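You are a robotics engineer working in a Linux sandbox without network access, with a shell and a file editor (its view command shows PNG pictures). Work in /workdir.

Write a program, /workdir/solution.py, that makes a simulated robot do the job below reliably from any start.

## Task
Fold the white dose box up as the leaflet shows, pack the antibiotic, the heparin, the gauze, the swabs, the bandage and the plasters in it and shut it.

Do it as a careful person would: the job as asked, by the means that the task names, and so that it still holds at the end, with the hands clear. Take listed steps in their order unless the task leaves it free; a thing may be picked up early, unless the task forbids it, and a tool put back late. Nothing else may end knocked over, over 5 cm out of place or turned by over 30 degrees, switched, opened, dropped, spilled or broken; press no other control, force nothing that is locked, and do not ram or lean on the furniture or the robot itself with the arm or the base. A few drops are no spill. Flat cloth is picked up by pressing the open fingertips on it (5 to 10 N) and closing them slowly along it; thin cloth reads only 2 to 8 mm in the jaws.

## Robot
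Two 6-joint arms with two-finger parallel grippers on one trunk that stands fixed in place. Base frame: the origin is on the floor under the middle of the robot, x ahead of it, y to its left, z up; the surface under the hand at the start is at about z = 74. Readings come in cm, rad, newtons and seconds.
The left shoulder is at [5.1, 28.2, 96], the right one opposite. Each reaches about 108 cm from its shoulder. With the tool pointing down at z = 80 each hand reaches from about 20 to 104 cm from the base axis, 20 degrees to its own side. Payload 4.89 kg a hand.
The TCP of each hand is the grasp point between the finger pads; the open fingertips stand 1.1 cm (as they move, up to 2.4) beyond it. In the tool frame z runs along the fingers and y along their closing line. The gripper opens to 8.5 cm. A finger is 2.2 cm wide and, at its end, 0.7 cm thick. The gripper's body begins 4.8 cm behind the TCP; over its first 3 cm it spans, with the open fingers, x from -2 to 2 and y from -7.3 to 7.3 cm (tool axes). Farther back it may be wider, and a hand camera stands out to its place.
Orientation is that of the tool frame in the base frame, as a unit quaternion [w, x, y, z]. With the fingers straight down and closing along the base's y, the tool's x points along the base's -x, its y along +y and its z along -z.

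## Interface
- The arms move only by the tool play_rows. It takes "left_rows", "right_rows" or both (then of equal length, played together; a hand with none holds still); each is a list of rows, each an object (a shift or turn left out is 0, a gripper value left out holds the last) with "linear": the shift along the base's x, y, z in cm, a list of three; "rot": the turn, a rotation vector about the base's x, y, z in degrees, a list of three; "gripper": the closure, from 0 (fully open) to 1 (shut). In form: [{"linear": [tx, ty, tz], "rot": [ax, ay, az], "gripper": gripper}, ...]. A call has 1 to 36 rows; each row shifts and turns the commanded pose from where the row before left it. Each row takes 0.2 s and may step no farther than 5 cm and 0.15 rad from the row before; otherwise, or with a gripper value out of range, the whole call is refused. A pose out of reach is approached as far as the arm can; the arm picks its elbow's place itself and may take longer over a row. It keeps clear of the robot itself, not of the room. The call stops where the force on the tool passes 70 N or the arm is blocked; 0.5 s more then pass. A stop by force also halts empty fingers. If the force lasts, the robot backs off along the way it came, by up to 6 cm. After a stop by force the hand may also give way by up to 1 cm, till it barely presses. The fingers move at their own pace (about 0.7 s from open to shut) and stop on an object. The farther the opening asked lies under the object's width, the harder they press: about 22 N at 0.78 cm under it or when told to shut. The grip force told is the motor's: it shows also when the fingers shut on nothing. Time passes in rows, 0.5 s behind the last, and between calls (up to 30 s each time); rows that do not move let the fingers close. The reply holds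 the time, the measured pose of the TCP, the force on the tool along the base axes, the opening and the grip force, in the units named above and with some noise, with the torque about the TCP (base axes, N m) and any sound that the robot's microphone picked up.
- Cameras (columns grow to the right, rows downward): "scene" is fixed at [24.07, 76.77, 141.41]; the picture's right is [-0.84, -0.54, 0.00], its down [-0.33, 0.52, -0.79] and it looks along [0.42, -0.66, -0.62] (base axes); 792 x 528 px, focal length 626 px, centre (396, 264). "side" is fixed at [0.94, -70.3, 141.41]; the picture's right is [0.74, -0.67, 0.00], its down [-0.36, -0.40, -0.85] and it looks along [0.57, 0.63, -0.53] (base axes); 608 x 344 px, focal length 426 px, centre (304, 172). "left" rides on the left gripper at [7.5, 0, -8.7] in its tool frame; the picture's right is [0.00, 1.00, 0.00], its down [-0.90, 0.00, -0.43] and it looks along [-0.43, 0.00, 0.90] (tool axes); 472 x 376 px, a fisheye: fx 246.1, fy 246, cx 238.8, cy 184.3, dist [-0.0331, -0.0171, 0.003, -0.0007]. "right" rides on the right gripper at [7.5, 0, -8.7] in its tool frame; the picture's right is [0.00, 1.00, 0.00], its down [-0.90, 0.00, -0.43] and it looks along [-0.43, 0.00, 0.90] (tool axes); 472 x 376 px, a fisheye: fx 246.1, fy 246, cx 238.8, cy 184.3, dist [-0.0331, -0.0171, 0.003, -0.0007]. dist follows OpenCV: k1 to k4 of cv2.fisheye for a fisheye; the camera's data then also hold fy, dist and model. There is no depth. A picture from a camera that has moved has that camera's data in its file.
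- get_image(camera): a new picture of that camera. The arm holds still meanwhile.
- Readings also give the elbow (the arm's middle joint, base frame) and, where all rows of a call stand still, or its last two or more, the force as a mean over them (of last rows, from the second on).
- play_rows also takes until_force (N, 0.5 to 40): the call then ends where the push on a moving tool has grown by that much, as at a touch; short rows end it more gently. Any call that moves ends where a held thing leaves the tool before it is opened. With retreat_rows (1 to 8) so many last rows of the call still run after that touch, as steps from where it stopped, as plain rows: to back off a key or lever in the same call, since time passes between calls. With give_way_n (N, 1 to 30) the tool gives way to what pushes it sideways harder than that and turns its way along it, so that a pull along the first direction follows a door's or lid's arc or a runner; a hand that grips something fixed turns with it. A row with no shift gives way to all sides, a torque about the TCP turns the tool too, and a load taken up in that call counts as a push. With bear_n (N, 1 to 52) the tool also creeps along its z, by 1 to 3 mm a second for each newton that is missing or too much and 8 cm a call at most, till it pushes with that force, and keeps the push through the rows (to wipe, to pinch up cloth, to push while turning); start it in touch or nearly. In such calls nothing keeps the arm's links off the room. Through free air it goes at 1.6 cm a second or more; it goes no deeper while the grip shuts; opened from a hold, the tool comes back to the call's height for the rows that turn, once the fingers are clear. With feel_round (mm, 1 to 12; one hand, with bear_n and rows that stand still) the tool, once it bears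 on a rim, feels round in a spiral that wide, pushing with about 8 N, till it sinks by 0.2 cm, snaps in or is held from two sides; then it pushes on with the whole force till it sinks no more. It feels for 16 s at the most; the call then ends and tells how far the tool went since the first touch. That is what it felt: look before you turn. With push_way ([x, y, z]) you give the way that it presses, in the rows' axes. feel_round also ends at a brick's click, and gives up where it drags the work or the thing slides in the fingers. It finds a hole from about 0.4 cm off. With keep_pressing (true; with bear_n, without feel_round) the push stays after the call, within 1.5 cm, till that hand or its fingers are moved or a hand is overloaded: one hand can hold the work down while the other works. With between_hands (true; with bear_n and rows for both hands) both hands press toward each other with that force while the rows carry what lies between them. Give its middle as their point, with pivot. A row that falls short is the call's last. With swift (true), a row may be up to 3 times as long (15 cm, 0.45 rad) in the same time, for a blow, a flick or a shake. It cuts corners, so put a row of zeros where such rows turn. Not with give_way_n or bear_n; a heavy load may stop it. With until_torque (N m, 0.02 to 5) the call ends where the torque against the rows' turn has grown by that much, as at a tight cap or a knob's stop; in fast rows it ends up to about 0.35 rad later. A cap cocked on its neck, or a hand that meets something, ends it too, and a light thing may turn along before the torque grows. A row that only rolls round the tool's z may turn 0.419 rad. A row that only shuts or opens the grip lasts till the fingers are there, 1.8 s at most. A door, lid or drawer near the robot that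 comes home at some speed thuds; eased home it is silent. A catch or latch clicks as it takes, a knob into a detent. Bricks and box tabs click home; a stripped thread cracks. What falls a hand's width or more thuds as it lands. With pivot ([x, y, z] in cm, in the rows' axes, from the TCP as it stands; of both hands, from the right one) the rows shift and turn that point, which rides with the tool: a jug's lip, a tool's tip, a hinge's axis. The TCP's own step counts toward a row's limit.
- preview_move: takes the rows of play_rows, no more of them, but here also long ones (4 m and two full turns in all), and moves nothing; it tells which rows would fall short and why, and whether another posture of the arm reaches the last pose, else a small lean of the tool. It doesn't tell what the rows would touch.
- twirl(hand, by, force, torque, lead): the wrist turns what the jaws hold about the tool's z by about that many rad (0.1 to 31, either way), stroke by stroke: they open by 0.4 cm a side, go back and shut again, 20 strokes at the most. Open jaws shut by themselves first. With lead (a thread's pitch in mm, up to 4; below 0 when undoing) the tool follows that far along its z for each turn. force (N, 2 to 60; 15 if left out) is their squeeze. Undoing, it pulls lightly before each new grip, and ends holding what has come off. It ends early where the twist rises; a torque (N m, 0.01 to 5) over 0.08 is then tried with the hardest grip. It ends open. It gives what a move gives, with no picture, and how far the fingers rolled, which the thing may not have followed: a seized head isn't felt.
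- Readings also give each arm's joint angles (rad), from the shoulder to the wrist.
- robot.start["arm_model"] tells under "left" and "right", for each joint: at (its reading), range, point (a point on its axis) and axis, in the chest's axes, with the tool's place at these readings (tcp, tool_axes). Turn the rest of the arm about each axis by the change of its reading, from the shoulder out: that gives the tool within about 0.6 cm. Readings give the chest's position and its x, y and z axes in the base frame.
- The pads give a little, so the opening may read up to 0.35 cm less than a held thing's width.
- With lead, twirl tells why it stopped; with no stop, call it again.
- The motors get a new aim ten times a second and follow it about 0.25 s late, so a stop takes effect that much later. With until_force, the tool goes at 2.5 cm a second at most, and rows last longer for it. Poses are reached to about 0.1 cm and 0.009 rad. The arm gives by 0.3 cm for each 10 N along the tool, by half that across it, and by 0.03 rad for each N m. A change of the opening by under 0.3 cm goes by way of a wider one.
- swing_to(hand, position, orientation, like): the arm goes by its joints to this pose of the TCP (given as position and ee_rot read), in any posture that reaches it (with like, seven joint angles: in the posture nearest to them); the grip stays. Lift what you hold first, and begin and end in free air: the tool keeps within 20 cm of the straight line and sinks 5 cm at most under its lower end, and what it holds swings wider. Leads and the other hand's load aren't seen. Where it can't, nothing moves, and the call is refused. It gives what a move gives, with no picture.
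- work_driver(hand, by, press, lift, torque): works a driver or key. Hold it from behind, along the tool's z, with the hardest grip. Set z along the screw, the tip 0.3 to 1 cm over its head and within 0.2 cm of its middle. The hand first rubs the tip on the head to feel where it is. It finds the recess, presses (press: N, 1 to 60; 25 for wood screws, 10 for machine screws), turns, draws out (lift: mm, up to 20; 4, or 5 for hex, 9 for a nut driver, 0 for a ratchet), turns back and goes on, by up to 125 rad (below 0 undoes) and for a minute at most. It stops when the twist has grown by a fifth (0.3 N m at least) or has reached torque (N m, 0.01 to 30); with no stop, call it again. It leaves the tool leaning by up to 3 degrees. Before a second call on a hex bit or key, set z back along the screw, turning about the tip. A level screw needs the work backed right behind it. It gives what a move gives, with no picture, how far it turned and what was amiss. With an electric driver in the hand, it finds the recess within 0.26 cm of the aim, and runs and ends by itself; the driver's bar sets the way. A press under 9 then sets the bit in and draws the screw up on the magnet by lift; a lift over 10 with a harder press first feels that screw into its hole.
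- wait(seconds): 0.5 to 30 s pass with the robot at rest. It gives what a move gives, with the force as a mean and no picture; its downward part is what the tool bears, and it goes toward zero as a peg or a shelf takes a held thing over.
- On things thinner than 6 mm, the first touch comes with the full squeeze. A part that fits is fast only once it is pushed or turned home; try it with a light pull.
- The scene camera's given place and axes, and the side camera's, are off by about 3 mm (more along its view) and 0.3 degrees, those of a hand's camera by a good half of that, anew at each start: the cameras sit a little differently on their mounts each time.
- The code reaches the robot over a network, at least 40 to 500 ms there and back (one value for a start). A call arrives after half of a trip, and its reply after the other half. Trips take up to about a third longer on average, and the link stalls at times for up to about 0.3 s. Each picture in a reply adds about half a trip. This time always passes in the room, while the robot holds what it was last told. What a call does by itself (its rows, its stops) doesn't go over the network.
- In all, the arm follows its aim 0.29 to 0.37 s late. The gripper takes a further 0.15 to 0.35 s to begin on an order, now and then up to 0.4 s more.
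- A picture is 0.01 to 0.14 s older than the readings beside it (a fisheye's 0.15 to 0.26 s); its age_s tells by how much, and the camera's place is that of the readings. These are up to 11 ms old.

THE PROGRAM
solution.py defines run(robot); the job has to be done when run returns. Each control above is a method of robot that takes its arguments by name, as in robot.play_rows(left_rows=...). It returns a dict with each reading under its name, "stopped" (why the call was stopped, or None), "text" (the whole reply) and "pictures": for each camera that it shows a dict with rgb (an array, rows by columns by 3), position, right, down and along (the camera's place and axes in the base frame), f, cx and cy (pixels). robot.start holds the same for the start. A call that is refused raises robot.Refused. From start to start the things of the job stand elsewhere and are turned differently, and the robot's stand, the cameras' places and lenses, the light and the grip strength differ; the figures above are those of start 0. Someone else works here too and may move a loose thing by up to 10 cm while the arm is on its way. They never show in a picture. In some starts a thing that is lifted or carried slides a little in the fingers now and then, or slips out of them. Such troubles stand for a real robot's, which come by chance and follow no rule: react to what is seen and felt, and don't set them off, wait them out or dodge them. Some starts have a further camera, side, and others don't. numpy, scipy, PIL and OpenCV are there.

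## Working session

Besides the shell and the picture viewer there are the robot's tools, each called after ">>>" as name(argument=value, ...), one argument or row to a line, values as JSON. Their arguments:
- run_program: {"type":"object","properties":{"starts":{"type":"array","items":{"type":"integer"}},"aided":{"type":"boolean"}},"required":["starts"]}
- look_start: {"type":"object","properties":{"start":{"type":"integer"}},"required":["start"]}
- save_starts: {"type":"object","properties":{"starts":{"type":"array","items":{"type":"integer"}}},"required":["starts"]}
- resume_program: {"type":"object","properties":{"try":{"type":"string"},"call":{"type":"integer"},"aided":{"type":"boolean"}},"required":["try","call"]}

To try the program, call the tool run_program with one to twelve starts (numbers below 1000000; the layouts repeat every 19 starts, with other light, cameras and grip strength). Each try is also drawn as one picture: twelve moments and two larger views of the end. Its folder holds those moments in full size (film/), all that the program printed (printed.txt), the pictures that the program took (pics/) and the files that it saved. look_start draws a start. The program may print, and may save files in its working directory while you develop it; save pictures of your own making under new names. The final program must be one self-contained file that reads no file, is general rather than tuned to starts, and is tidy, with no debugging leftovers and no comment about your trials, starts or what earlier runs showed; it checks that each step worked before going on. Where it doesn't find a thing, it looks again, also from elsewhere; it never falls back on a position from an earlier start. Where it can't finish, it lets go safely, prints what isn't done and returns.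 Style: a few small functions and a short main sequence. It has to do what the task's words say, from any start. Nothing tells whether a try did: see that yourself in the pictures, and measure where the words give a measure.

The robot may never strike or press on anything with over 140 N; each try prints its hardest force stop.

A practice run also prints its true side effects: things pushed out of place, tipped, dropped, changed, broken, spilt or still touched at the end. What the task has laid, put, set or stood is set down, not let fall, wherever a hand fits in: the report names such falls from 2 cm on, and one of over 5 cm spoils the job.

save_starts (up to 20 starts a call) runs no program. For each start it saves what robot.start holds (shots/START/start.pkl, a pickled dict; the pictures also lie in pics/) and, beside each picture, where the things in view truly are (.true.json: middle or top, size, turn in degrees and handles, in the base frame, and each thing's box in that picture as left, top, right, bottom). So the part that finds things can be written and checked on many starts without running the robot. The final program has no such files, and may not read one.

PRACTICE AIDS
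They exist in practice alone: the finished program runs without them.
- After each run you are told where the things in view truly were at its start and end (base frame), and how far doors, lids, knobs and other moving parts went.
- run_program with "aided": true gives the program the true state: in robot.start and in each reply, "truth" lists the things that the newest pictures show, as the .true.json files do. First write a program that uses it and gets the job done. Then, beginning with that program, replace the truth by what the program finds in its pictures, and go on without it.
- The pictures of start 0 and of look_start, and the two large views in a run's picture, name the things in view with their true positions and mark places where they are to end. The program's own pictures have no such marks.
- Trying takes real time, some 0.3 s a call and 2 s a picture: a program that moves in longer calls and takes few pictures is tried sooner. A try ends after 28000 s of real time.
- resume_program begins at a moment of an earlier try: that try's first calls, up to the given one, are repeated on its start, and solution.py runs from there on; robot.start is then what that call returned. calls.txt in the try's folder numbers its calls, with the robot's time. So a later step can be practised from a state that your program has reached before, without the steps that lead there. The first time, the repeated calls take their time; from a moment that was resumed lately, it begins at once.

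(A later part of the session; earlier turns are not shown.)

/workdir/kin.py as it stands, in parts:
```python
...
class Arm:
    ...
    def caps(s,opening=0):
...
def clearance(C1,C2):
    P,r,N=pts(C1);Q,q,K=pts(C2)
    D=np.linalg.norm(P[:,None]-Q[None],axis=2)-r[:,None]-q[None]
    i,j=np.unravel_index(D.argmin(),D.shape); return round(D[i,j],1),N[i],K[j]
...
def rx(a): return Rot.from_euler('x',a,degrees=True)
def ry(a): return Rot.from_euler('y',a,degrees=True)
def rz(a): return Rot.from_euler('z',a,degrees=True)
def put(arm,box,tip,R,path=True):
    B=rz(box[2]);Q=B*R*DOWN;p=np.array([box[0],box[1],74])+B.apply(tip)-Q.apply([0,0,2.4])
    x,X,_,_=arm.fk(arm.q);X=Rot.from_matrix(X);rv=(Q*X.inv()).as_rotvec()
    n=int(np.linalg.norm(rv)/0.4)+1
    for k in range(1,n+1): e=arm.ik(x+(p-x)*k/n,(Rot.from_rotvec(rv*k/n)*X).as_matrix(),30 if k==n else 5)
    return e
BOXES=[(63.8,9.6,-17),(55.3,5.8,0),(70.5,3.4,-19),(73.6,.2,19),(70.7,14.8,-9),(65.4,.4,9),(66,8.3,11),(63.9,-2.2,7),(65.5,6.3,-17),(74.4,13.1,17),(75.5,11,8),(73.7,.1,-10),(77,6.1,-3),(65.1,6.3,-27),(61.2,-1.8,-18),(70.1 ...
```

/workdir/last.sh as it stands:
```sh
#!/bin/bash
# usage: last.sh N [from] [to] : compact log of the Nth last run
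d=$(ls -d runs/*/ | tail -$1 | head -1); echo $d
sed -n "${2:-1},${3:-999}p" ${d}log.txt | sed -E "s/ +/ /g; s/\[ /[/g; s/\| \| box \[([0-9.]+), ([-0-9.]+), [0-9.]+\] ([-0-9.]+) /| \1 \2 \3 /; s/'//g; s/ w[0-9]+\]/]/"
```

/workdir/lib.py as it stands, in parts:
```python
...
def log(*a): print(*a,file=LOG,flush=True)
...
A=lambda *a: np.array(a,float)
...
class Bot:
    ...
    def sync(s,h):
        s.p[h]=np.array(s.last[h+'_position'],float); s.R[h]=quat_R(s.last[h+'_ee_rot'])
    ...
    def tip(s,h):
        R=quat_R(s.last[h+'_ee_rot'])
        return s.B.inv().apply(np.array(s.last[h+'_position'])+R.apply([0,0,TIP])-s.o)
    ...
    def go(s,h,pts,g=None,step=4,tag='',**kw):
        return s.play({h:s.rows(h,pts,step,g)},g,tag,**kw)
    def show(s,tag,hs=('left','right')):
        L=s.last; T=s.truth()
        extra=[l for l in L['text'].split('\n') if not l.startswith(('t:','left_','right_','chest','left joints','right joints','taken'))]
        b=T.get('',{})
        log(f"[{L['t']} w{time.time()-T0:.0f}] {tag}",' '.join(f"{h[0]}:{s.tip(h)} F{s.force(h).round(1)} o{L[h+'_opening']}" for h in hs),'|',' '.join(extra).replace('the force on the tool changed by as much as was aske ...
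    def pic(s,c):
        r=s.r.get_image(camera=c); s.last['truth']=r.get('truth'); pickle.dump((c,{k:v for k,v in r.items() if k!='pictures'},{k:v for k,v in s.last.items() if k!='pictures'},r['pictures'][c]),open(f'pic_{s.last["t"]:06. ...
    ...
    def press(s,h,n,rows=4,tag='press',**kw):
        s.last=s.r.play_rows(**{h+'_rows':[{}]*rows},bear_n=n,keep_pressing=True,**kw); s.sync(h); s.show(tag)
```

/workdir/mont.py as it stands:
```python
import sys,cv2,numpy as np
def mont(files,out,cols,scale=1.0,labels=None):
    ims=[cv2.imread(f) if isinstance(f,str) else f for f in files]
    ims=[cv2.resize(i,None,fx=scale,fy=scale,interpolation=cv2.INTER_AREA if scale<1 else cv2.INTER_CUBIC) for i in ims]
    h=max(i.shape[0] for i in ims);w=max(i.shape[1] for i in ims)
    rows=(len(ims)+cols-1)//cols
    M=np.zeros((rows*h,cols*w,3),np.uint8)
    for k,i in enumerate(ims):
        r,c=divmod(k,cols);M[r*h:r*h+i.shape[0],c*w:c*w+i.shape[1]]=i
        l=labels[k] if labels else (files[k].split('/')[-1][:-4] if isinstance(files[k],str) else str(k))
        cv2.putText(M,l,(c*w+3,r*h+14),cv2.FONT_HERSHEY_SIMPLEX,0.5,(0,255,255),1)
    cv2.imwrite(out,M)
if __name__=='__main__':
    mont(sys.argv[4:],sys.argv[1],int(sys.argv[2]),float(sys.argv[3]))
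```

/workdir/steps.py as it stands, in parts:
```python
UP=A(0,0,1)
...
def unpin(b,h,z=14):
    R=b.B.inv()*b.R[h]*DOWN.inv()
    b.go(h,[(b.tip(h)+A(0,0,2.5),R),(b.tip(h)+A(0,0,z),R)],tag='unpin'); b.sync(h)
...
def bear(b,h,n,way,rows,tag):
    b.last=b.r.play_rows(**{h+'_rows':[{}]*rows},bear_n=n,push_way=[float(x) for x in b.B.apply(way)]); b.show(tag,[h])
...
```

>>> resume_program(
  try="032_start6",
  call=47,
  aided=true,
)

```text
start 6: the program ran to its end; ended at 142 s after 8 calls; force stops 0; side effects: dose box is still touched; picture: runs/034_start6/film.png
truly, at the start (base frame, cm): white dose box middle [66.0, 8.3, 74.1], turned -169.0 degrees; antibiotic middle [78.4, 40.9, 75.1], turned 67.0 degrees; white dose box inside top [66.1, 8.1, 74.3], turned -169.0 degrees; heparin middle [85.5, 51.2, 75.0], turned -3.0 degrees; gauze middle [62.2, 40.7, 75.0], turned 143.0 degrees; swabs middle [57.5, -30.9, 75.1], turned -11.0 degrees; bandage middle [86.9, -30.9, 75.2], turned 95.0 degrees; plasters middle [64.2, -43.0, 74.9], turned -99.0 degrees; white dose box lid middle [70.7, -15.4, 74.1], turned to 0.0 degrees (shut 90.0, open 0.0); white dose box right lid wing middle [58.2, -18.2, 74.1], turned to 0.0 degrees (shut 90.0, open 0.0); white dose box lid flap middle [72.9, -26.6, 74.1], turned to 0.0 degrees (shut 90.0, open 0.0); white dose box back wall middle [68.4, -3.8, 74.1], turned to -0.0 degrees (shut 90.0, open 0.0); white dose box right back ear middle [54.8, -6.4, 74.1], turned to 0.0 degrees (shut 90.0, open 0.0); white dose box right front ear middle [50.1, 17.6, 74.1], turned to -0.0 degrees (shut 90.0, open 0.0); white dose box inner wall middle [62.5, 26.2, 74.1], turned to -0.0 degrees (shut 90.0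, open 0.0); white dose box wall top middle [63.1, 23.3, 74.1], turned to -0.0 degrees (shut 90.0, open 0.0)
truly, at the end (base frame, cm): white dose box middle [66.9, 8.4, 74.1], turned -169.0 degrees; antibiotic middle [78.4, 40.9, 75.1], turned 67.0 degrees; white dose box inside top [66.9, 8.3, 74.3], turned -169.0 degrees; heparin middle [85.5, 51.2, 75.0], turned -3.0 degrees; gauze middle [62.2, 40.7, 75.0], turned 143.0 degrees; bandage middle [86.9, -30.9, 75.2], turned 95.0 degrees; plasters middle [64.2, -43.0, 74.9], turned -99.0 degrees; white dose box back wall middle [69.2, -3.7, 74.2], turned to 0.4 degrees (shut 90.0, open 0.0); white dose box inner wall middle [64.9, 18.8, 80.0], turned to 72.8 degrees (shut 90.0, open 0.0); white dose box wall top middle [64.4, 21.1, 78.7], turned to 31.7 degrees (shut 90.0, open 0.0); white dose box front wall middle [64.7, 19.5, 76.3], turned to 52.1 degrees (shut 90.0, open 0.0); white dose box right back ear middle [57.8, -5.8, 76.8], turned to -0.6 degrees (shut 90.0, open 0.0); white dose box right side middle [55.5, 6.2, 76.8], turned to 81.3 degrees (shut 90.0, open 0.0); white dose box left front ear middle [73.4, 19.3, 77.1], turned to 87.1 degrees (shut 90.0, open 0.0); white dose box left side middle [78.1, 10.6, 76.8], turned to 84.1 degrees (shut 90.0, open 0.0); white dose box right front ear middle [56.6, 16.1, 77.2], turned to 86.6 degrees (shut 90.0, open 0.0)
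truly, parts that move: white dose box lid turns from 90 (shut) to 0 (open) degrees: 0 at the start, 0 to 0 on the way, 0 at the end; white dose box right lid wing turns from 90 (shut) to 0 (open) degrees: 0 at the start, 0 to 0 on the way, 0 at the end; white dose box lid flap turns from 90 (shut) to 0 (open) degrees: 0 at the start, 0 to 0 on the way, 0 at the end; white dose box back wall turns from 90 (shut) to 0 (open) degrees: -0 at the start, -0 to 0.5 on the way, 0.4 at the end; white dose box right back ear turns from 90 (shut) to 0 (open) degrees: 0 at the start, -0.6 to 0 on the way, -0.6 at the end; white dose box right front ear turns from 90 (shut) to 0 (open) degrees: -0 at the start, -0 to 90.2 on the way, 86.6 at the end; white dose box inner wall turns from 90 (shut) to 0 (open) degrees: -0 at the start, -0 to 123.6 on the way, 72.8 at the end; white dose box wall top turns from 90 (shut) to 0 (open) degrees: -0 at the start, -0 to 59.9 on the way, 31.7 at the end
```

```bash
cd /workdir && ./last.sh 1 | cut -c1-260
```

```text
runs/034_start6/
[133.8] up12 l:[-0.05 7.25 2.17] F[-0.7 -7.9 -2. ] o0.0 | 66.9 8.3 -169.0 0 {iw: 123.2, wt: 45.9, fw: 90.4, rfe: 89.8, lfe: 89.8, rs: 87.4, ls: 87.4}
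[135.6] up18 l:[-0.02 7.73 2.33] F[0.6 -12.7 -6.3] o0.0 | 66.9 8.3 -169.0 0 {iw: 123.6, wt: 52.5, fw: 90.6, rfe: 90.0, lfe: 90.0, rs: 87.6, ls: 87.6}
[137.1] down20 l:[-0.03 7.93 2.29] F[-1.5 -16.2 7.6] o0.0 | 66.9 8.4 -169.0 0 {wt: 57.8, iw: 121.5, fw: 90.6, rfe: 90.0, lfe: 90.0, rs: 87.8, ls: 87.8}
[138.5] down20 l:[0.04 7.94 1.68] F[-0.6 -18.5 9.6] o0.0 | 66.9 8.4 -169.0 0 {iw: 120.2, wt: 59.3, fw: 90.5, lfe: 90.0, rfe: 90.0, rs: 87.9, ls: 87.9}
[139.9] down20 l:[0.05 7.98 1.02] F[-1.3 -20.5 11.5] o0.0 | 66.9 8.4 -169.0 0 {iw: 119.6, fw: 90.5, wt: 59.9, lfe: 90.0, rfe: 90.0, rs: 87.9, ls: 87.9}
[142.3] up l:[0.01 6.76 10.33] F[-0.1 0. 1.1] o0.0 | 66.9 8.4 -169.0 0 {iw: 72.8, wt: 31.7, fw: 52.1, rs: 81.3, lfe: 87.1, rfe: 86.6, ls: 84.1}
```

```bash
cd /workdir
cat kin.py
```

```text
import numpy as np, pickle
from scipy.spatial.transform import Rotation as Rot
M=pickle.load(open('/workdir/shots/0/start.pkl','rb'))['arm_model']
J=[0,1,3,4,5,6]
def rod(a,t):
    K=np.array([[0,-a[2],a[1]],[a[2],0,-a[0]],[-a[1],a[0],0]]); return np.eye(3)+np.sin(t)*K+(1-np.cos(t))*K@K
class Arm:
    def __init__(s,h):
        m=M[h]; s.h=h; s.q0=np.array(m['at'])[J]; s.P=np.array(m['point'])[J]+[0,0,96]; s.A=np.array(m['axis'])[J]; s.A/=np.linalg.norm(s.A,axis=1)[:,None]
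        s.tcp=np.array(m['tcp'])+[0,0,96]; s.R0=np.diag([-1.,1,-1]); s.lim=np.array(m['range'])[J]; s.q=s.q0.copy()
    def fk(s,q):
        R=np.eye(3);t=np.zeros(3);P=[];A=[]
        for i in range(6):
            p=R@s.P[i]+t;a=R@s.A[i];P.append(p);A.append(a)
            r=rod(a,q[i]-s.q0[i]);R=r@R;t=r@(t-p)+p
        return R@s.tcp+t,R@s.R0,np.array(P),np.array(A)
    def ik(s,p,R,it=30):
        q=s.q.copy()
        for k in range(it):
            x,X,P,A=s.fk(q); E=R@X.T
            w=Rot.from_matrix(E).as_rotvec()
            e=np.r_[p-x,20*w]
            if np.linalg.norm(e)<0.01: break
            Jm=np.vstack([np.cross(A,x-P).T,20*A.T])
            d=np.linalg.solve(Jm.T@Jm+np.eye(6)*0.3,Jm.T@e); d*=min(1,0.3/np.abs(d).max())
            q=np.clip(q+d,s.lim[:,0],s.lim[:,1])
        s.q=q; return np.linalg.norm(e)
    def caps(s,opening=0):
        x,X,P,A=s.fk(s.q); T=lambda *a: x+X@np.array(a,float)
        n=lambda v:v/np.linalg.norm(v)
        w1,w2,w3=P[3],P[4],P[5]; a1=n(w2-w1); a2=n(w3-w2); z=X[:,2]
        o=opening/2; dz=2.4-1.3*(opening/8.5)**2
        C=[('fore',P[2],w1,4.2),('upper',P[1],P[2]+a1*12.6,5.5),('w1',w1-a1*3,w2-a1*1,4.1),('w2',w2-a2*2,w3,4.1),('w3',w3-z*2.5,w3+z*8,4.1),
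           ('body',T(0,0,-14),T(0,0,-10),4.1),('cam',T(7.5,0,-9.7),T(8.2,0,-11),2.3),('mount',T(3,0,-13),T(7.5,0,-11),1.2)]
        for sg in(1,-1):
            for ex in(0.7,-0.7): C+=[('pad',T(ex,sg*(o+0.35),dz-0.35),T(ex,sg*(o+0.35),dz-3.5),0.38)]
            C+=[('foll',T(0,sg*(o+0.6),dz-3.2),T(0,sg*(o+2.0),dz-5.3),1.1),('coup',T(0,sg*(o+2.0),dz-5.3),T(0,sg*(5.2+o*0.2),-6.6-o*0.5),1.1),('link',T(0,sg*(o+0.9),dz-5.2),T(0,sg*1.3,-7.7),1.4)]
        return C
def pts(C):
    P=[];r=[];N=[]
    for nme,a,b,rad in C:
        k=max(2,int(np.linalg.norm(b-a)/max(0.6,rad*0.5))+1)
        P+=list(np.linspace(a,b,k));r+=[rad]*k;N+=[nme]*k
    return np.array(P),np.array(r),N
def clearance(C1,C2):
    P,r,N=pts(C1);Q,q,K=pts(C2)
    D=np.linalg.norm(P[:,None]-Q[None],axis=2)-r[:,None]-q[None]
    i,j=np.unravel_index(D.argmin(),D.shape); return round(D[i,j],1),N[i],K[j]
DOWN=Rot.from_quat([0,1,0,0])
def rx(a): return Rot.from_euler('x',a,degrees=True)
def ry(a): return Rot.from_euler('y',a,degrees=True)
def rz(a): return Rot.from_euler('z',a,degrees=True)
def put(arm,box,tip,R,path=True):
    B=rz(box[2]);Q=B*R*DOWN;p=np.array([box[0],box[1],74])+B.apply(tip)-Q.apply([0,0,2.4])
    x,X,_,_=arm.fk(arm.q);X=Rot.from_matrix(X);rv=(Q*X.inv()).as_rotvec()
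    n=int(np.linalg.norm(rv)/0.4)+1
    for k in range(1,n+1): e=arm.ik(x+(p-x)*k/n,(Rot.from_rotvec(rv*k/n)*X).as_matrix(),30 if k==n else 5)
    return e
BOXES=[(63.8,9.6,-17),(55.3,5.8,0),(70.5,3.4,-19),(73.6,.2,19),(70.7,14.8,-9),(65.4,.4,9),(66,8.3,11),(63.9,-2.2,7),(65.5,6.3,-17),(74.4,13.1,17),(75.5,11,8),(73.7,.1,-10),(77,6.1,-3),(65.1,6.3,-27),(61.2,-1.8,-18),(70.1,15.9,4),(72.7,5.6,4),(61.7,4.3,12),(78,-2.9,11)]
```

```bash
cd /workdir && cat > k2.py <<'E'
from kin import *
def test(name,L,R,oL=0,oR=0,boxes=BOXES):
    out=[]
    for bx in boxes:
        a,b=Arm('left'),Arm('right')
        e1=put(a,bx,np.array(L[0],float),L[1]); e2=put(b,bx,np.array(R[0],float),R[1])
        c=clearance(a.caps(oL),b.caps(oR)); out.append((c[0] if max(e1,e2)<0.2 else -99,c[1],c[2]))
    cs=[o[0] for o in out]; i=int(np.argmin(cs))
    print(name,'min',out[i],i,'med',np.median(cs),'b6',cs[6] if len(cs)>6 else '', 'unreach',[k for k,c in enumerate(cs) if c==-99])
if __name__=='__main__':
    test('now',((0,8,.3),rx(14)*rz(-90)),((0,-5,.3),rx(35)))
    for ul,ur in((0,7),(-3,7),(-5,6),(0,-7),(3,-7),(5,-6)):
        for nm,R in(('rx45',rx(45)),('rx40 ry',rx(40)*ry(20*np.sign(ur))),('rx55',rx(55)),('ry40',rx(20)*ry(40*np.sign(ur)))):
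            test(f'{ul} {ur} {nm}',((ul,8,.3),rx(5)*rz(-90)),((ur,9.3,5.8),R))
E
python k2.py
```

```text
now min (np.float64(5.8), 'w3', 'coup') 0 med 5.8 b6 5.8 unreach []
0 7 rx45 min (np.float64(-0.4), 'coup', 'foll') 0 med -0.4 b6 -0.4 unreach []
0 7 rx40 ry min (-99, 'pad', 'w3') 3 med 0.9 b6 0.9 unreach [3, 4, 9, 10, 12, 15, 16, 18]
0 7 rx55 min (np.float64(-0.3), 'coup', 'foll') 0 med -0.3 b6 -0.3 unreach []
0 7 ry40 min (-99, 'w3', 'cam') 0 med -99.0 b6 -99 unreach [0, 2, 3, 4, 5, 6, 7, 8, 9, 10, 11, 12, 15, 16, 17, 18]
-3 7 rx45 min (np.float64(0.1), 'w3', 'cam') 0 med 0.1 b6 0.1 unreach []
-3 7 rx40 ry min (-99, 'pad', 'coup') 3 med 3.0 b6 3.0 unreach [3, 4, 9, 10, 12, 15, 16, 18]
-3 7 rx55 min (np.float64(1.5), 'w3', 'cam') 0 med 1.5 b6 1.5 unreach []
-3 7 ry40 min (-99, 'w3', 'cam') 0 med -99.0 b6 -99 unreach [0, 2, 3, 4, 5, 6, 7, 8, 9, 10, 11, 12, 15, 16, 17, 18]
-5 6 rx45 min (np.float64(0.5), 'w3', 'cam') 1 med 0.6 b6 0.6 unreach []
-5 6 rx40 ry min (-99, 'pad', 'w3') 3 med 3.8 b6 3.8 unreach [3, 9, 10, 12, 15, 16, 18]
-5 6 rx55 min (np.float64(1.9), 'w3', 'cam') 0 med 1.9 b6 1.9 unreach []
-5 6 ry40 min (-99, 'w3', 'cam') 0 med -99.0 b6 -99 unreach [0, 2, 3, 4, 5, 6, 7, 8, 9, 10, 11, 12, 15, 16, 17, 18]
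0 -7 rx45 min (np.float64(-0.4), 'coup', 'foll') 0 med -0.4 b6 -0.4 unreach []
0 -7 rx40 ry min (np.float64(0.9), 'coup', 'foll') 0 med 0.9 b6 0.9 unreach []
0 -7 rx55 min (np.float64(-0.3), 'coup', 'foll') 0 med -0.3 b6 -0.3 unreach []
0 -7 ry40 min (np.float64(1.8), 'coup', 'pad') 0 med 1.8 b6 1.8 unreach []
3 -7 rx45 min (np.float64(1.6), 'coup', 'w3') 0 med 1.6 b6 1.6 unreach []
3 -7 rx40 ry min (np.float64(3.3), 'w2', 'w3') 13 med 3.6 b6 3.6 unreach []
3 -7 rx55 min (np.float64(1.9), 'coup', 'w3') 0 med 1.9 b6 1.9 unreach []
3 -7 ry40 min (np.float64(4.1), 'coup', 'pad') 0 med 4.1 b6 4.1 unreach []
5 -6 rx45 min (np.float64(2.0), 'w2', 'w3') 13 med 2.3 b6 2.3 unreach []
5 -6 rx40 ry min (np.float64(3.8), 'w2', 'w3') 13 med 4.5 b6 4.5 unreach []
5 -6 rx55 min (np.float64(2.6), 'coup', 'w3') 0 med 2.6 b6 2.6 unreach []
5 -6 ry40 min (np.float64(4.9), 'coup', 'pad') 0 med 4.9 b6 4.9 unreach []
```

```bash
cd /workdir && cat > k3.py <<'E'
from k2 import *
for ul,ur in((0,-8.5),(3,-7),(4,-7)):
    for nm,R in(('ry35',ry(-35)),('ry45',ry(-45)),('ry35 z90',ry(-35)*rz(90)),('ry45 z90',ry(-45)*rz(90)),('rx10 ry35',rx(12)*ry(-35)),('rx10 ry25',rx(12)*ry(-25))):
        test(f'{ul} {ur} {nm}',((ul,8,.3),rx(14)*rz(-90)),((ur,9.3,6.3),R))
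E
python k3.py | sed 's/np.float64//'; tail -9 runs/034_start6/calls.txt
```

```text
0 -8.5 ry35 min ((-4.4), 'w2', 'w1') 13 med 3.3 b6 3.3 unreach []
0 -8.5 ry45 min ((-2.4), 'w2', 'w1') 13 med 3.3 b6 3.3 unreach []
0 -8.5 ry35 z90 min ((-4.4), 'w2', 'w1') 13 med 3.2 b6 3.2 unreach []
0 -8.5 ry45 z90 min ((-2.4), 'w2', 'w1') 13 med 3.4 b6 3.4 unreach []
0 -8.5 rx10 ry35 min ((0.0), 'w2', 'fore') 13 med 3.0 b6 3.2 unreach []
0 -8.5 rx10 ry25 min ((-1.8), 'w1', 'w3') 13 med -0.3 b6 0.5 unreach []
3 -7 ry35 min ((-3.8), 'w2', 'w1') 13 med 4.3 b6 4.3 unreach []
3 -7 ry45 min ((-1.2), 'w2', 'w1') 13 med 4.4 b6 4.4 unreach []
3 -7 ry35 z90 min ((-3.8), 'w2', 'w1') 13 med 4.2 b6 4.1 unreach []
3 -7 ry45 z90 min ((-1.2), 'w2', 'w1') 13 med 4.5 b6 4.5 unreach []
3 -7 rx10 ry35 min ((0.8), 'w2', 'w1') 13 med 4.2 b6 4.3 unreach []
3 -7 rx10 ry25 min ((-0.4), 'w1', 'w3') 13 med 0.9 b6 1.5 unreach []
4 -7 ry35 min ((-3.3), 'w2', 'w1') 13 med 5.1 b6 5.1 unreach []
4 -7 ry45 min ((-0.5), 'w2', 'w1') 13 med 5.2 b6 5.2 unreach []
4 -7 ry35 z90 min ((-3.3), 'w2', 'w1') 13 med 4.8 b6 4.8 unreach []
4 -7 ry45 z90 min ((-0.5), 'w2', 'w1') 13 med 5.3 b6 5.3 unreach []
4 -7 rx10 ry35 min ((1.1), 'w2', 'w1') 13 med 5.0 b6 5.1 unreach []
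4 -7 rx10 ry25 min ((0.4), 'w1', 'w3') 13 med 1.7 b6 2.3 unreach []
47 131.2 s play_rows
48 133.8 s play_rows
49 135.6 s play_rows
50 137.1 s play_rows
51 138.5 s play_rows
52 139.9 s play_rows
53 140.0 s get_image
54 142.3 s play_rows
55 142.3 s get_image
```

```bash
cd /workdir && cat >> steps.py <<'E'
def bearmove(b,h,n,way,d,rows,tag,still=0,**kw):
    d=b.B.apply(d)/rows
    b.last=b.r.play_rows(**{h+'_rows':[{'linear':[float(x) for x in d]}]*rows+[{}]*still},bear_n=n,push_way=[float(x) for x in b.B.apply(way)],**kw); b.show(tag,[h])
def low(R):
    """offset of the lowest fingertip corner from the tip centre"""
    x,y=R.apply(U),R.apply(V)
    return -1.1*np.clip(x[2]/0.2,-1,1)*x-0.7*np.clip(y[2]/0.2,-1,1)*y
E
cat > exp.py <<'E'
def run(robot):
    b=Bot(robot); h='left'
    bearmove(b,h,16,V,-UP*1.9,8,'down16')
    b.press(h,25,8,push_way=[0,0,-1])
    unpin(b,'right',12)
    R=rx(10)*ry(-42); p=A(-8,9.3,6.1)-low(R)
    b.go('right',[(A(-9,0,13),R),(p+UP*3,R),(p+UP*.5,R)],tag='over top')
    for n in(8,16,26,36):
        bear(b,'right',n,-UP,7,'top%d'%n)
        if 'click' in b.last['text']: log(b.last['text'][-300:])
    b.sync('right'); b.go('right',[(p+UP*4,R),(A(-9,0,13),R),(A(0,-10,10),rx(35))],tag='off')
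    b.sync(h); p=b.tip(h)
    b.go(h,[(p-V*0.5+UP,rx(14)*rz(-90)),(p-V*2+UP*10,rz(-90))],tag='up')
    b.pic('right')
E
cat lib.py steps.py exp.py > solution.py
```

```text
(no output)
```

>>> resume_program(
  try="034_start6",
  call=49,
  aided=true,
)

```text
start 6: the program ran to its end; ended at 157 s after 11 calls; force stops 0; side effects: none; picture: runs/035_start6/film.png
truly, at the start (base frame, cm): white dose box middle [66.0, 8.3, 74.1], turned -169.0 degrees; antibiotic middle [78.4, 40.9, 75.1], turned 67.0 degrees; white dose box inside top [66.1, 8.1, 74.3], turned -169.0 degrees; heparin middle [85.5, 51.2, 75.0], turned -3.0 degrees; gauze middle [62.2, 40.7, 75.0], turned 143.0 degrees; swabs middle [57.5, -30.9, 75.1], turned -11.0 degrees; bandage middle [86.9, -30.9, 75.2], turned 95.0 degrees; plasters middle [64.2, -43.0, 74.9], turned -99.0 degrees; white dose box lid middle [70.7, -15.4, 74.1], turned to 0.0 degrees (shut 90.0, open 0.0); white dose box right lid wing middle [58.2, -18.2, 74.1], turned to 0.0 degrees (shut 90.0, open 0.0); white dose box lid flap middle [72.9, -26.6, 74.1], turned to 0.0 degrees (shut 90.0, open 0.0); white dose box back wall middle [68.4, -3.8, 74.1], turned to -0.0 degrees (shut 90.0, open 0.0); white dose box right back ear middle [54.8, -6.4, 74.1], turned to 0.0 degrees (shut 90.0, open 0.0); white dose box right front ear middle [50.1, 17.6, 74.1], turned to -0.0 degrees (shut 90.0, open 0.0); white dose box inner wall middle [62.5, 26.2, 74.1], turned to -0.0 degrees (shut 90.0, open 0.0); white dose box wall top middle [63.1, 23.3, 74.1], turned to -0.0 degrees (shut 90.0, open 0.0)
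truly, at the end (base frame, cm): white dose box middle [66.3, 11.5, 74.1], turned -169.0 degrees; antibiotic middle [78.4, 40.9, 75.1], turned 67.0 degrees; white dose box inside top [66.4, 11.3, 74.3], turned -169.0 degrees; heparin middle [85.5, 51.2, 75.0], turned -3.0 degrees; gauze middle [62.2, 40.7, 75.0], turned 143.0 degrees; bandage middle [86.9, -30.9, 75.2], turned 95.0 degrees; plasters middle [64.2, -43.0, 74.9], turned -99.0 degrees; white dose box right front ear middle [56.1, 19.1, 77.2], turned to 87.5 degrees (shut 90.0, open 0.0); white dose box inner wall middle [64.3, 21.9, 80.0], turned to 72.9 degrees (shut 90.0, open 0.0); white dose box right side middle [55.0, 9.3, 76.8], turned to 81.3 degrees (shut 90.0, open 0.0); white dose box wall top middle [63.9, 24.2, 78.7], turned to 32.4 degrees (shut 90.0, open 0.0); white dose box front wall middle [64.2, 22.6, 76.3], turned to 52.1 degrees (shut 90.0, open 0.0); white dose box left front ear middle [72.9, 22.4, 77.1], turned to 87.1 degrees (shut 90.0, open 0.0); white dose box left side middle [77.5, 13.6, 76.8], turned to 84.1 degrees (shut 90.0, open 0.0); white dose box back wall middle [68.6, -0.6, 74.1], turned to 0.0 degrees (shut 90.0, open 0.0); white dose box right back ear middle [57.3, -2.7, 76.8], turned to -0.6 degrees (shut 90.0, open 0.0)
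truly, parts that move: white dose box lid turns from 90 (shut) to 0 (open) degrees: 0 at the start, 0 to 0 on the way, 0 at the end; white dose box right lid wing turns from 90 (shut) to 0 (open) degrees: 0 at the start, 0 to 0 on the way, 0 at the end; white dose box lid flap turns from 90 (shut) to 0 (open) degrees: 0 at the start, 0 to 0 on the way, 0 at the end; white dose box back wall turns from 90 (shut) to 0 (open) degrees: -0 at the start, -0 to 0.5 on the way, 0 at the end; white dose box right back ear turns from 90 (shut) to 0 (open) degrees: 0 at the start, -0.6 to 0 on the way, -0.6 at the end; white dose box right front ear turns from 90 (shut) to 0 (open) degrees: -0 at the start, -0 to 90.2 on the way, 87.5 at the end; white dose box inner wall turns from 90 (shut) to 0 (open) degrees: -0 at the start, -0 to 123.6 on the way, 72.9 at the end; white dose box wall top turns from 90 (shut) to 0 (open) degrees: -0 at the start, -0 to 59.3 on the way, 32.4 at the end
```

```bash
cd /workdir && ./last.sh 1 | cut -c1-300
```

```text
runs/035_start6/
[137.9] down16 l:[0.04 7.89 1.08] F[0.2 -15.4 9.1] o0.0 | 66.9 8.4 -169.0 0 {iw: 120.7, fw: 90.5, wt: 58.8, lfe: 90.0, rfe: 90.0, rs: 87.8, ls: 87.8}
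[140.1] press l:[0.03 7.9 0.39] F[-6.6 -9.8 25.9] o0.0 r:[-0.19 -4.92 0.39] F[-0.4 1. 44.2] o0.0 | 66.9 8.4 -169.0 0 {iw: 120.2, fw: 90.5, wt: 59.2, lfe: 90.0, rfe: 90.0, rs: 87.9, ls: 87.9}
[142.3] unpin r:[-0.54 -4.86 10.07] F[0.6 -0. 0.7] o0.0 | 67.0 8.5 -169.0 0 {iw: 120.2, fw: 90.5, wt: 59.2, lfe: 90.0, rfe: 90.0, ls: 87.9, rs: 87.9}
[145.0] over top r:[-7.94 6.52 11.13] F[0.7 -0.2 -0.4] o0.0 | right hand out of reach, approached as far as the arm can: row 10 (row 10: the arm would meet the other arm; short by 3.4 cm and 0.0 rad) | box [67.0, 8.5, 74.1] -169.0 0 {iw: 120.2, fw: 90.5, wt: 59.2, lfe: 90.0, rfe: 90.0, rs: 87.9, ls:
[147.0] top8 r:[-7.96 6.48 8.84] F[-0.6 -0.8 0.6] o0.0 | 67.0 8.5 -169.0 0 {iw: 120.2, fw: 90.5, wt: 59.2, rfe: 90.0, lfe: 90.0, rs: 87.9, ls: 87.9}
[149.1] top16 r:[-7.93 6.53 4.55] F[0.1 -0. -0.5] o0.0 | 67.0 8.5 -169.0 0 {iw: 120.2, fw: 90.5, wt: 59.2, rfe: 90.0, rs: 87.9, lfe: 90.0, ls: 87.9}
[151.1] top26 r:[-7.78 6.56 3.52] F[3.3 -1. 25.4] o0.0 | 67.0 8.5 -169.0 0 {iw: 120.2, fw: 90.5, wt: 59.3, rfe: 90.0, rs: 87.9, lfe: 90.0, ls: 87.9}
[153.1] top36 r:[-7.79 6.56 3.51] F[1.9 -1.5 36.3] o0.0 | 67.0 8.5 -169.0 0 {iw: 120.2, fw: 90.5, wt: 59.3, rfe: 90.0, rs: 87.9, lfe: 90.0, ls: 87.9}
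[154.4] off r:[-7.43 9.43 8.37] F[-0.4 0.3 0. ] o0.0 | right hand out of reach, approached as far as the arm can: row 3 (row 3: the arm would meet the other arm; short by 0.9 cm and 0.0 rad) | box [66.9, 8.6, 74.1] -169.0 0 {iw: 120.1, fw: 90.5, wt: 59.3, rfe: 90.0, lfe: 90.0, rs: 87.9, ls: 87.9}
[156.6] up l:[0.15 6.49 9.32] F[-0.1 0.7 0.7] o0.0 | 66.3 11.5 -169.0 0 {rfe: 87.5, iw: 72.9, rs: 81.3, wt: 32.4, fw: 52.1, lfe: 87.1, ls: 84.1}
```

```bash
cd /workdir && tail -12 runs/035_start6/calls.txt | head -4; cat > exp.py <<'E'
def run(robot):
    b=Bot(robot); h='left'
    R=rx(10)*ry(-48); p=A(-9.5,9.3,6.1)-low(R)
    b.go('right',[(A(-13,0,10),R),(p+UP*2-U*4,R),(p+UP*1.2-U*1,R),(p+UP*.5,R)],tag='over top')
    assert np.linalg.norm(b.tip('right')-p)<1
    for n in(8,16,26,36):
        bear(b,'right',n,-UP,7,'top%d'%n)
        if 'click' in b.last['text']: log(b.last['text'][-300:])
    b.sync('right'); b.go('right',[(p+UP*1.5-U,R),(p+UP*2-U*4,R),(A(-13,0,10),R),(A(0,-10,10),rx(35))],tag='off')
    b.sync(h); p=b.tip(h)
    b.go(h,[(p-V*0.5+UP,rx(14)*rz(-90)),(p-V*2+UP*10,rz(-90))],tag='up')
    b.pic('right')
E
cat lib.py steps.py exp.py > solution.py
```

```text
49 135.6 s play_rows
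50 137.9 s play_rows
51 140.1 s play_rows
52 142.3 s play_rows
```

>>> resume_program(
  try="035_start6",
  call=52,
  aided=true,
)

```text
start 6: the program ran to its end; ended at 159 s after 8 calls; force stops 0; side effects: none; picture: runs/036_start6/film.png
truly, at the start (base frame, cm): white dose box middle [66.0, 8.3, 74.1], turned -169.0 degrees; antibiotic middle [78.4, 40.9, 75.1], turned 67.0 degrees; white dose box inside top [66.1, 8.1, 74.3], turned -169.0 degrees; heparin middle [85.5, 51.2, 75.0], turned -3.0 degrees; gauze middle [62.2, 40.7, 75.0], turned 143.0 degrees; swabs middle [57.5, -30.9, 75.1], turned -11.0 degrees; bandage middle [86.9, -30.9, 75.2], turned 95.0 degrees; plasters middle [64.2, -43.0, 74.9], turned -99.0 degrees; white dose box lid middle [70.7, -15.4, 74.1], turned to 0.0 degrees (shut 90.0, open 0.0); white dose box right lid wing middle [58.2, -18.2, 74.1], turned to 0.0 degrees (shut 90.0, open 0.0); white dose box lid flap middle [72.9, -26.6, 74.1], turned to 0.0 degrees (shut 90.0, open 0.0); white dose box back wall middle [68.4, -3.8, 74.1], turned to -0.0 degrees (shut 90.0, open 0.0); white dose box right back ear middle [54.8, -6.4, 74.1], turned to 0.0 degrees (shut 90.0, open 0.0); white dose box right front ear middle [50.1, 17.6, 74.1], turned to -0.0 degrees (shut 90.0, open 0.0); white dose box inner wall middle [62.5, 26.2, 74.1], turned to -0.0 degrees (shut 90.0, open 0.0); white dose box wall top middle [63.1, 23.3, 74.1], turned to -0.0 degrees (shut 90.0, open 0.0)
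truly, at the end (base frame, cm): white dose box middle [66.5, 11.3, 74.2], turned -168.0 degrees; antibiotic middle [78.4, 40.9, 75.1], turned 67.0 degrees; white dose box inside top [66.5, 11.1, 74.3], turned -168.0 degrees; heparin middle [85.5, 51.2, 75.0], turned -3.0 degrees; gauze middle [62.2, 40.7, 75.0], turned 143.0 degrees; bandage middle [86.9, -30.9, 75.2], turned 95.0 degrees; plasters middle [64.2, -43.0, 74.9], turned -99.0 degrees; white dose box inner wall middle [64.2, 21.6, 80.0], turned to 72.9 degrees (shut 90.0, open 0.0); white dose box back wall middle [69.1, -0.7, 74.1], turned to -0.0 degrees (shut 90.0, open 0.0); white dose box wall top middle [63.7, 24.0, 78.7], turned to 33.7 degrees (shut 90.0, open 0.0); white dose box front wall middle [64.1, 22.3, 76.3], turned to 52.1 degrees (shut 90.0, open 0.0); white dose box left front ear middle [72.8, 22.4, 77.1], turned to 87.1 degrees (shut 90.0, open 0.0); white dose box right front ear middle [56.0, 18.7, 77.2], turned to 87.5 degrees (shut 90.0, open 0.0); white dose box right back ear middle [57.8, -3.1, 76.8], turned to -0.6 degrees (shut 90.0, open 0.0); white dose box lid middle [71.7, -12.2, 74.1], turned to 0.0 degrees (shut 90.0, open 0.0); white dose box left back ear middle [80.7, 1.9, 76.7], turned to -8.3 degrees (shut 90.0, open 0.0)
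truly, parts that move: white dose box lid turns from 90 (shut) to 0 (open) degrees: 0 at the start, 0 to 0 on the way, 0 at the end; white dose box right lid wing turns from 90 (shut) to 0 (open) degrees: 0 at the start, 0 to 0 on the way, 0 at the end; white dose box lid flap turns from 90 (shut) to 0 (open) degrees: 0 at the start, 0 to 0 on the way, 0 at the end; white dose box back wall turns from 90 (shut) to 0 (open) degrees: -0 at the start, -0 to 0.5 on the way, -0 at the end; white dose box right back ear turns from 90 (shut) to 0 (open) degrees: 0 at the start, -0.6 to 0 on the way, -0.6 at the end; white dose box right front ear turns from 90 (shut) to 0 (open) degrees: -0 at the start, -0 to 90 on the way, 87.5 at the end; white dose box inner wall turns from 90 (shut) to 0 (open) degrees: -0 at the start, -0 to 123.6 on the way, 72.9 at the end; white dose box wall top turns from 90 (shut) to 0 (open) degrees: -0 at the start, -0 to 60.6 on the way, 33.7 at the end
```

```bash
cd /workdir && ./last.sh 1 | cut -c1-300
```

```text
runs/036_start6/
[145.4] over top r:[-8.84 9.8 7.64] F[0. 0.7 0.2] o0.0 | 67.0 8.5 -169.0 0 {iw: 120.2, fw: 90.5, wt: 59.2, rfe: 90.0, rs: 87.9, ls: 87.9}
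[147.4] top8 r:[-8.73 9.74 6.5 ] F[0.3 0. 6.9] o0.0 | 67.0 8.5 -169.0 0 {iw: 120.1, fw: 90.5, wt: 59.3, rfe: 90.0, rs: 87.9, ls: 87.9}
[149.5] top16 r:[-8.75 9.8 6.39] F[-0.6 1.4 15.6] o0.0 | 67.0 8.5 -169.0 0 {iw: 119.9, fw: 90.5, wt: 59.5, rfe: 90.0, rs: 88.0, ls: 88.0}
[151.5] top26 r:[-8.72 9.91 6.23] F[-0.4 4.8 24.8] o0.0 | 67.0 8.5 -169.0 0 {iw: 119.5, fw: 90.5, wt: 60.0, rfe: 90.0, rs: 88.0, ls: 88.0}
[153.5] top36 r:[-8.74 10. 6.18] F[-0.7 4.7 36.7] o0.0 | 67.0 8.5 -169.0 0 {iw: 118.9, fw: 90.5, wt: 60.6, rfe: 90.0, rs: 88.0, ls: 88.0}
[156.6] off r:[0. -10.1 8.21] F[-0.1 0.6 0.6] o0.0 | 67.1 8.6 -167.0 0 {iw: 118.9, fw: 90.5, wt: 60.6, rfe: 90.0, ls: 88.0, rs: 88.0}
[158.8] up l:[-0.03 6.36 9.33] F[-0.2 1.2 -0.1] o0.0 | 66.5 11.3 -168.0 0 {iw: 72.9, wt: 33.7, fw: 52.1, rfe: 87.5}
```

```bash
cd /workdir && cat dev.py | head -40; python -c "
import cv2,numpy as np
a=cv2.imread('runs/033_start6/pics/076_right.png');b=cv2.imread('runs/033_start6/pics/078_right.png')
c=np.hstack([cv2.resize(x[40:160,340:440],None,fx=6,fy=6,interpolation=cv2.INTER_CUBIC) for x in(a,b)])
cv2.imwrite('v/a.png',c)"
```

```text
import numpy as np, cv2, json, pickle, glob
from mont import mont
def load(f):
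    c=json.load(open(f[:-4]+'.json')); c={k:(np.array(v) if isinstance(v,list) else v) for k,v in c.items()}
    c['rgb']=cv2.imread(f)[:,:,::-1].copy(); return c
def project(c,P):
    d=np.asarray(P,float)-c['position']
    x=d@c['right'];y=d@c['down'];z=d@c['along']
    if c.get('model')=='fisheye':
        r=np.hypot(x,y)+1e-9; th=np.arctan2(r,z); k=c['dist']; t2=th*th
        td=th*(1+t2*(k[0]+t2*(k[1]+t2*(k[2]+t2*k[3]))))
        td=np.where(th>1.3,10,td)
        return np.stack([c['cx']+c['f']*td*x/r,c['cy']+c['fy']*td*y/r],-1)
    z=np.maximum(z,1e-3)
    return np.stack([c['cx']+c['f']*x/z,c['cy']+c['f']*y/z],-1)
def ortho(c,o,ex,ey,w,h,s):
    X,Y=np.meshgrid(np.arange(int(w*s))/s,np.arange(int(h*s))/s)
    P=np.asarray(o)+X[...,None]*ex+Y[...,None]*ey
    uv=project(c,P).astype(np.float32)
    return cv2.remap(c['rgb'],uv[...,0],uv[...,1],cv2.INTER_CUBIC)
def truth(i):
    T={}
    for f in glob.glob(f'shots/{i}/pics/*.true.json'):
        for t in json.load(open(f))['things']: T[t['name']]=t
    return T
```

View /workdir/v/a.png

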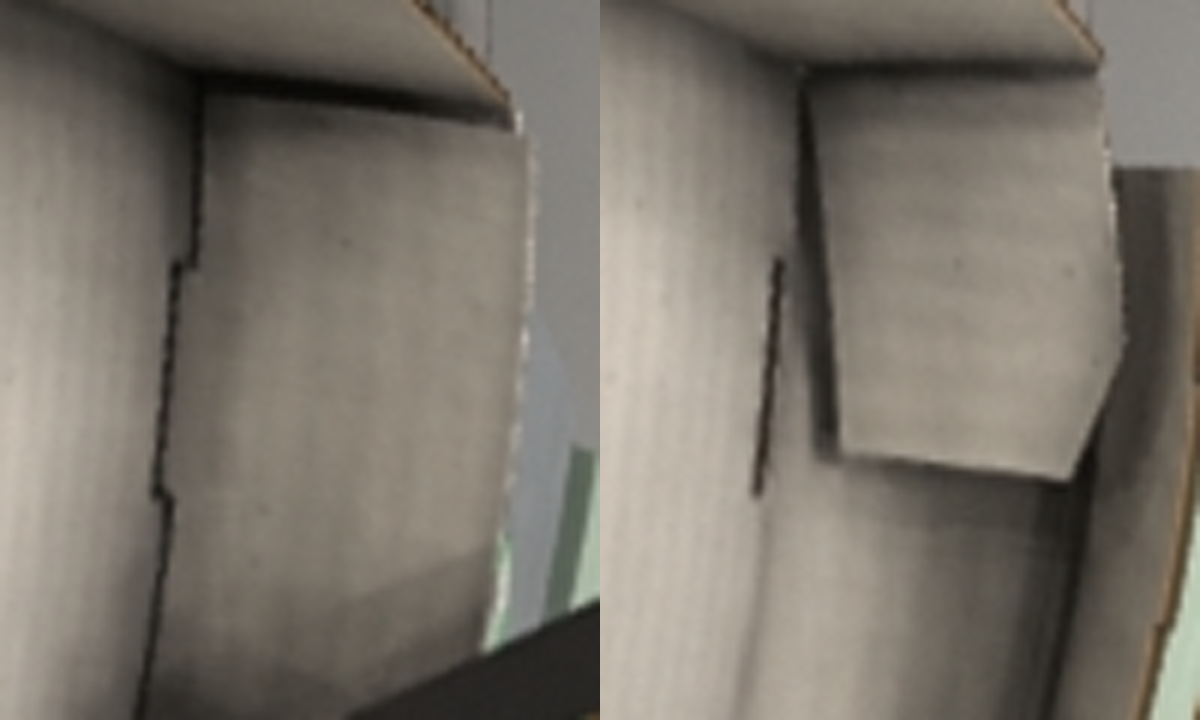

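```bash
cd /workdir && sed -i 's/R=rx(10)\*ry(-48); p=A(-9.5,9.3,6.1)-low(R)/R=ry(-48); p=A(-9.5,8.9,6.1)-low(R)/' exp.py && cat lib.py steps.py exp.py > solution.py
```

```text
(no output)
```

>>> resume_program(
  try="035_start6",
  call=52,
  aided=true,
)

```text
start 6: the program ran to its end; ended at 159 s after 8 calls; force stops 0; side effects: none; picture: runs/037_start6/film.png
truly, at the start (base frame, cm): white dose box middle [66.0, 8.3, 74.1], turned -169.0 degrees; antibiotic middle [78.4, 40.9, 75.1], turned 67.0 degrees; white dose box inside top [66.1, 8.1, 74.3], turned -169.0 degrees; heparin middle [85.5, 51.2, 75.0], turned -3.0 degrees; gauze middle [62.2, 40.7, 75.0], turned 143.0 degrees; swabs middle [57.5, -30.9, 75.1], turned -11.0 degrees; bandage middle [86.9, -30.9, 75.2], turned 95.0 degrees; plasters middle [64.2, -43.0, 74.9], turned -99.0 degrees; white dose box lid middle [70.7, -15.4, 74.1], turned to 0.0 degrees (shut 90.0, open 0.0); white dose box right lid wing middle [58.2, -18.2, 74.1], turned to 0.0 degrees (shut 90.0, open 0.0); white dose box lid flap middle [72.9, -26.6, 74.1], turned to 0.0 degrees (shut 90.0, open 0.0); white dose box back wall middle [68.4, -3.8, 74.1], turned to -0.0 degrees (shut 90.0, open 0.0); white dose box right back ear middle [54.8, -6.4, 74.1], turned to 0.0 degrees (shut 90.0, open 0.0); white dose box right front ear middle [50.1, 17.6, 74.1], turned to -0.0 degrees (shut 90.0, open 0.0); white dose box inner wall middle [62.5, 26.2, 74.1], turned to -0.0 degrees (shut 90.0, open 0.0); white dose box wall top middle [63.1, 23.3, 74.1], turned to -0.0 degrees (shut 90.0, open 0.0)
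truly, at the end (base frame, cm): white dose box middle [66.9, 8.8, 74.1], turned -169.0 degrees; antibiotic middle [78.4, 40.9, 75.1], turned 67.0 degrees; white dose box inside top [66.9, 8.6, 74.3], turned -169.0 degrees; heparin middle [85.5, 51.2, 75.0], turned -3.0 degrees; gauze middle [62.2, 40.7, 75.0], turned 143.0 degrees; bandage middle [86.9, -30.9, 75.2], turned 95.0 degrees; plasters middle [64.2, -43.0, 74.9], turned -99.0 degrees; white dose box wall top middle [65.1, 18.0, 79.5], turned to 79.4 degrees (shut 90.0, open 0.0); white dose box inner wall middle [65.2, 17.6, 77.0], turned to 99.7 degrees (shut 90.0, open 0.0); white dose box front wall middle [65.1, 18.3, 76.8], turned to 89.6 degrees (shut 90.0, open 0.0); white dose box back wall middle [69.3, -3.3, 74.2], turned to 0.0 degrees (shut 90.0, open 0.0); white dose box right front ear middle [57.0, 16.4, 76.9], turned to 89.6 degrees (shut 90.0, open 0.0); white dose box right back ear middle [58.2, -5.4, 76.8], turned to -0.6 degrees (shut 90.0, open 0.0); white dose box left back ear middle [80.7, -1.0, 76.8], turned to -8.3 degrees (shut 90.0, open 0.0); white dose box right side middle [55.9, 6.7, 76.8], turned to 88.8 degrees (shut 90.0, open 0.0); white dose box left side middle [77.9, 10.9, 76.8], turned to 88.8 degrees (shut 90.0, open 0.0)
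truly, parts that move: white dose box lid turns from 90 (shut) to 0 (open) degrees: 0 at the start, 0 to 0 on the way, 0 at the end; white dose box right lid wing turns from 90 (shut) to 0 (open) degrees: 0 at the start, 0 to 0 on the way, 0 at the end; white dose box lid flap turns from 90 (shut) to 0 (open) degrees: 0 at the start, 0 to 0 on the way, 0 at the end; white dose box back wall turns from 90 (shut) to 0 (open) degrees: -0 at the start, -0 to 0.5 on the way, 0 at the end; white dose box right back ear turns from 90 (shut) to 0 (open) degrees: 0 at the start, -0.6 to 0 on the way, -0.6 at the end; white dose box right front ear turns from 90 (shut) to 0 (open) degrees: -0 at the start, -0 to 90 on the way, 89.6 at the end; white dose box inner wall turns from 90 (shut) to 0 (open) degrees: -0 at the start, -0 to 123.6 on the way, 99.7 at the end; white dose box wall top turns from 90 (shut) to 0 (open) degrees: -0 at the start, -0 to 80.8 on the way, 79.4 at the end
```

```bash
cd /workdir && ./last.sh 1 | cut -c1-300
```

```text
runs/037_start6/
[145.6] over top r:[-8.75 8.91 7.56] F[0.1 0.6 0.1] o0.0 | 67.0 8.5 -169.0 0 {iw: 120.2, fw: 90.5, wt: 59.2, rfe: 90.0, rs: 87.9, ls: 87.9}
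[147.6] top8 r:[-8.71 8.87 6.6 ] F[0.2 -0.9 8.2] o0.0 | 67.0 8.5 -169.0 0 {iw: 119.9, fw: 90.5, wt: 59.5, rfe: 90.0, rs: 87.9, ls: 87.9}
[149.7] top16 r:[-8.73 8.85 6.53] F[-0.5 -1.2 17.2] o0.0 | 67.0 8.5 -169.0 0 {iw: 119.1, fw: 90.5, wt: 60.4, rfe: 90.0, rs: 88.0, ls: 88.0}
[151.7] top26 r:[-8.72 8.85 6.48] F[-2.9 -3.4 24.5] o0.0 | 67.0 8.5 -169.0 0 {iw: 114.4, fw: 90.2, wt: 65.4, rfe: 89.7, rs: 88.1, ls: 88.1}
[153.7] top36 r:[-8.72 8.82 6.28] F[-3.6 -4.9 35.9] o0.0 | heard: click, click | box [67.0, 8.6, 74.1] -169.0 0 {iw: 99.7, fw: 89.6, wt: 80.7, rfe: 89.6, rs: 88.8, ls: 88.8}
ght_joint angles: [0.829, 0.86, 0.0, 1.717, 3.335, 2.037, 0.457]
right_elbow: [27.67, -17.57, 123.6]
right joints allow a turn about the tools z of: [2.618, -3.491]
chest position: [-0.1, -0.05, 96.01]
chest axes: [[1.0, 0.0, 0.0013], [0.0, 1.0, 0.0006], [-0.0013, -0.0006, 1.0]]
heard: click, click
[157.0] off r:[-0.02 -9.83 8.33] F[0.5 0.2 0.2] o0.0 | 67.0 8.6 -169.0 0 {iw: 99.6, fw: 89.6, wt: 80.8, rfe: 89.6, ls: 88.8, rs: 88.8}
[159.2] up l:[-0.05 6.36 9.35] F[0.8 -0.5 0.5] o0.0 | 66.9 8.8 -169.0 0 {wt: 79.4, iw: 99.7, fw: 89.6, rfe: 89.6, rs: 88.8}
```

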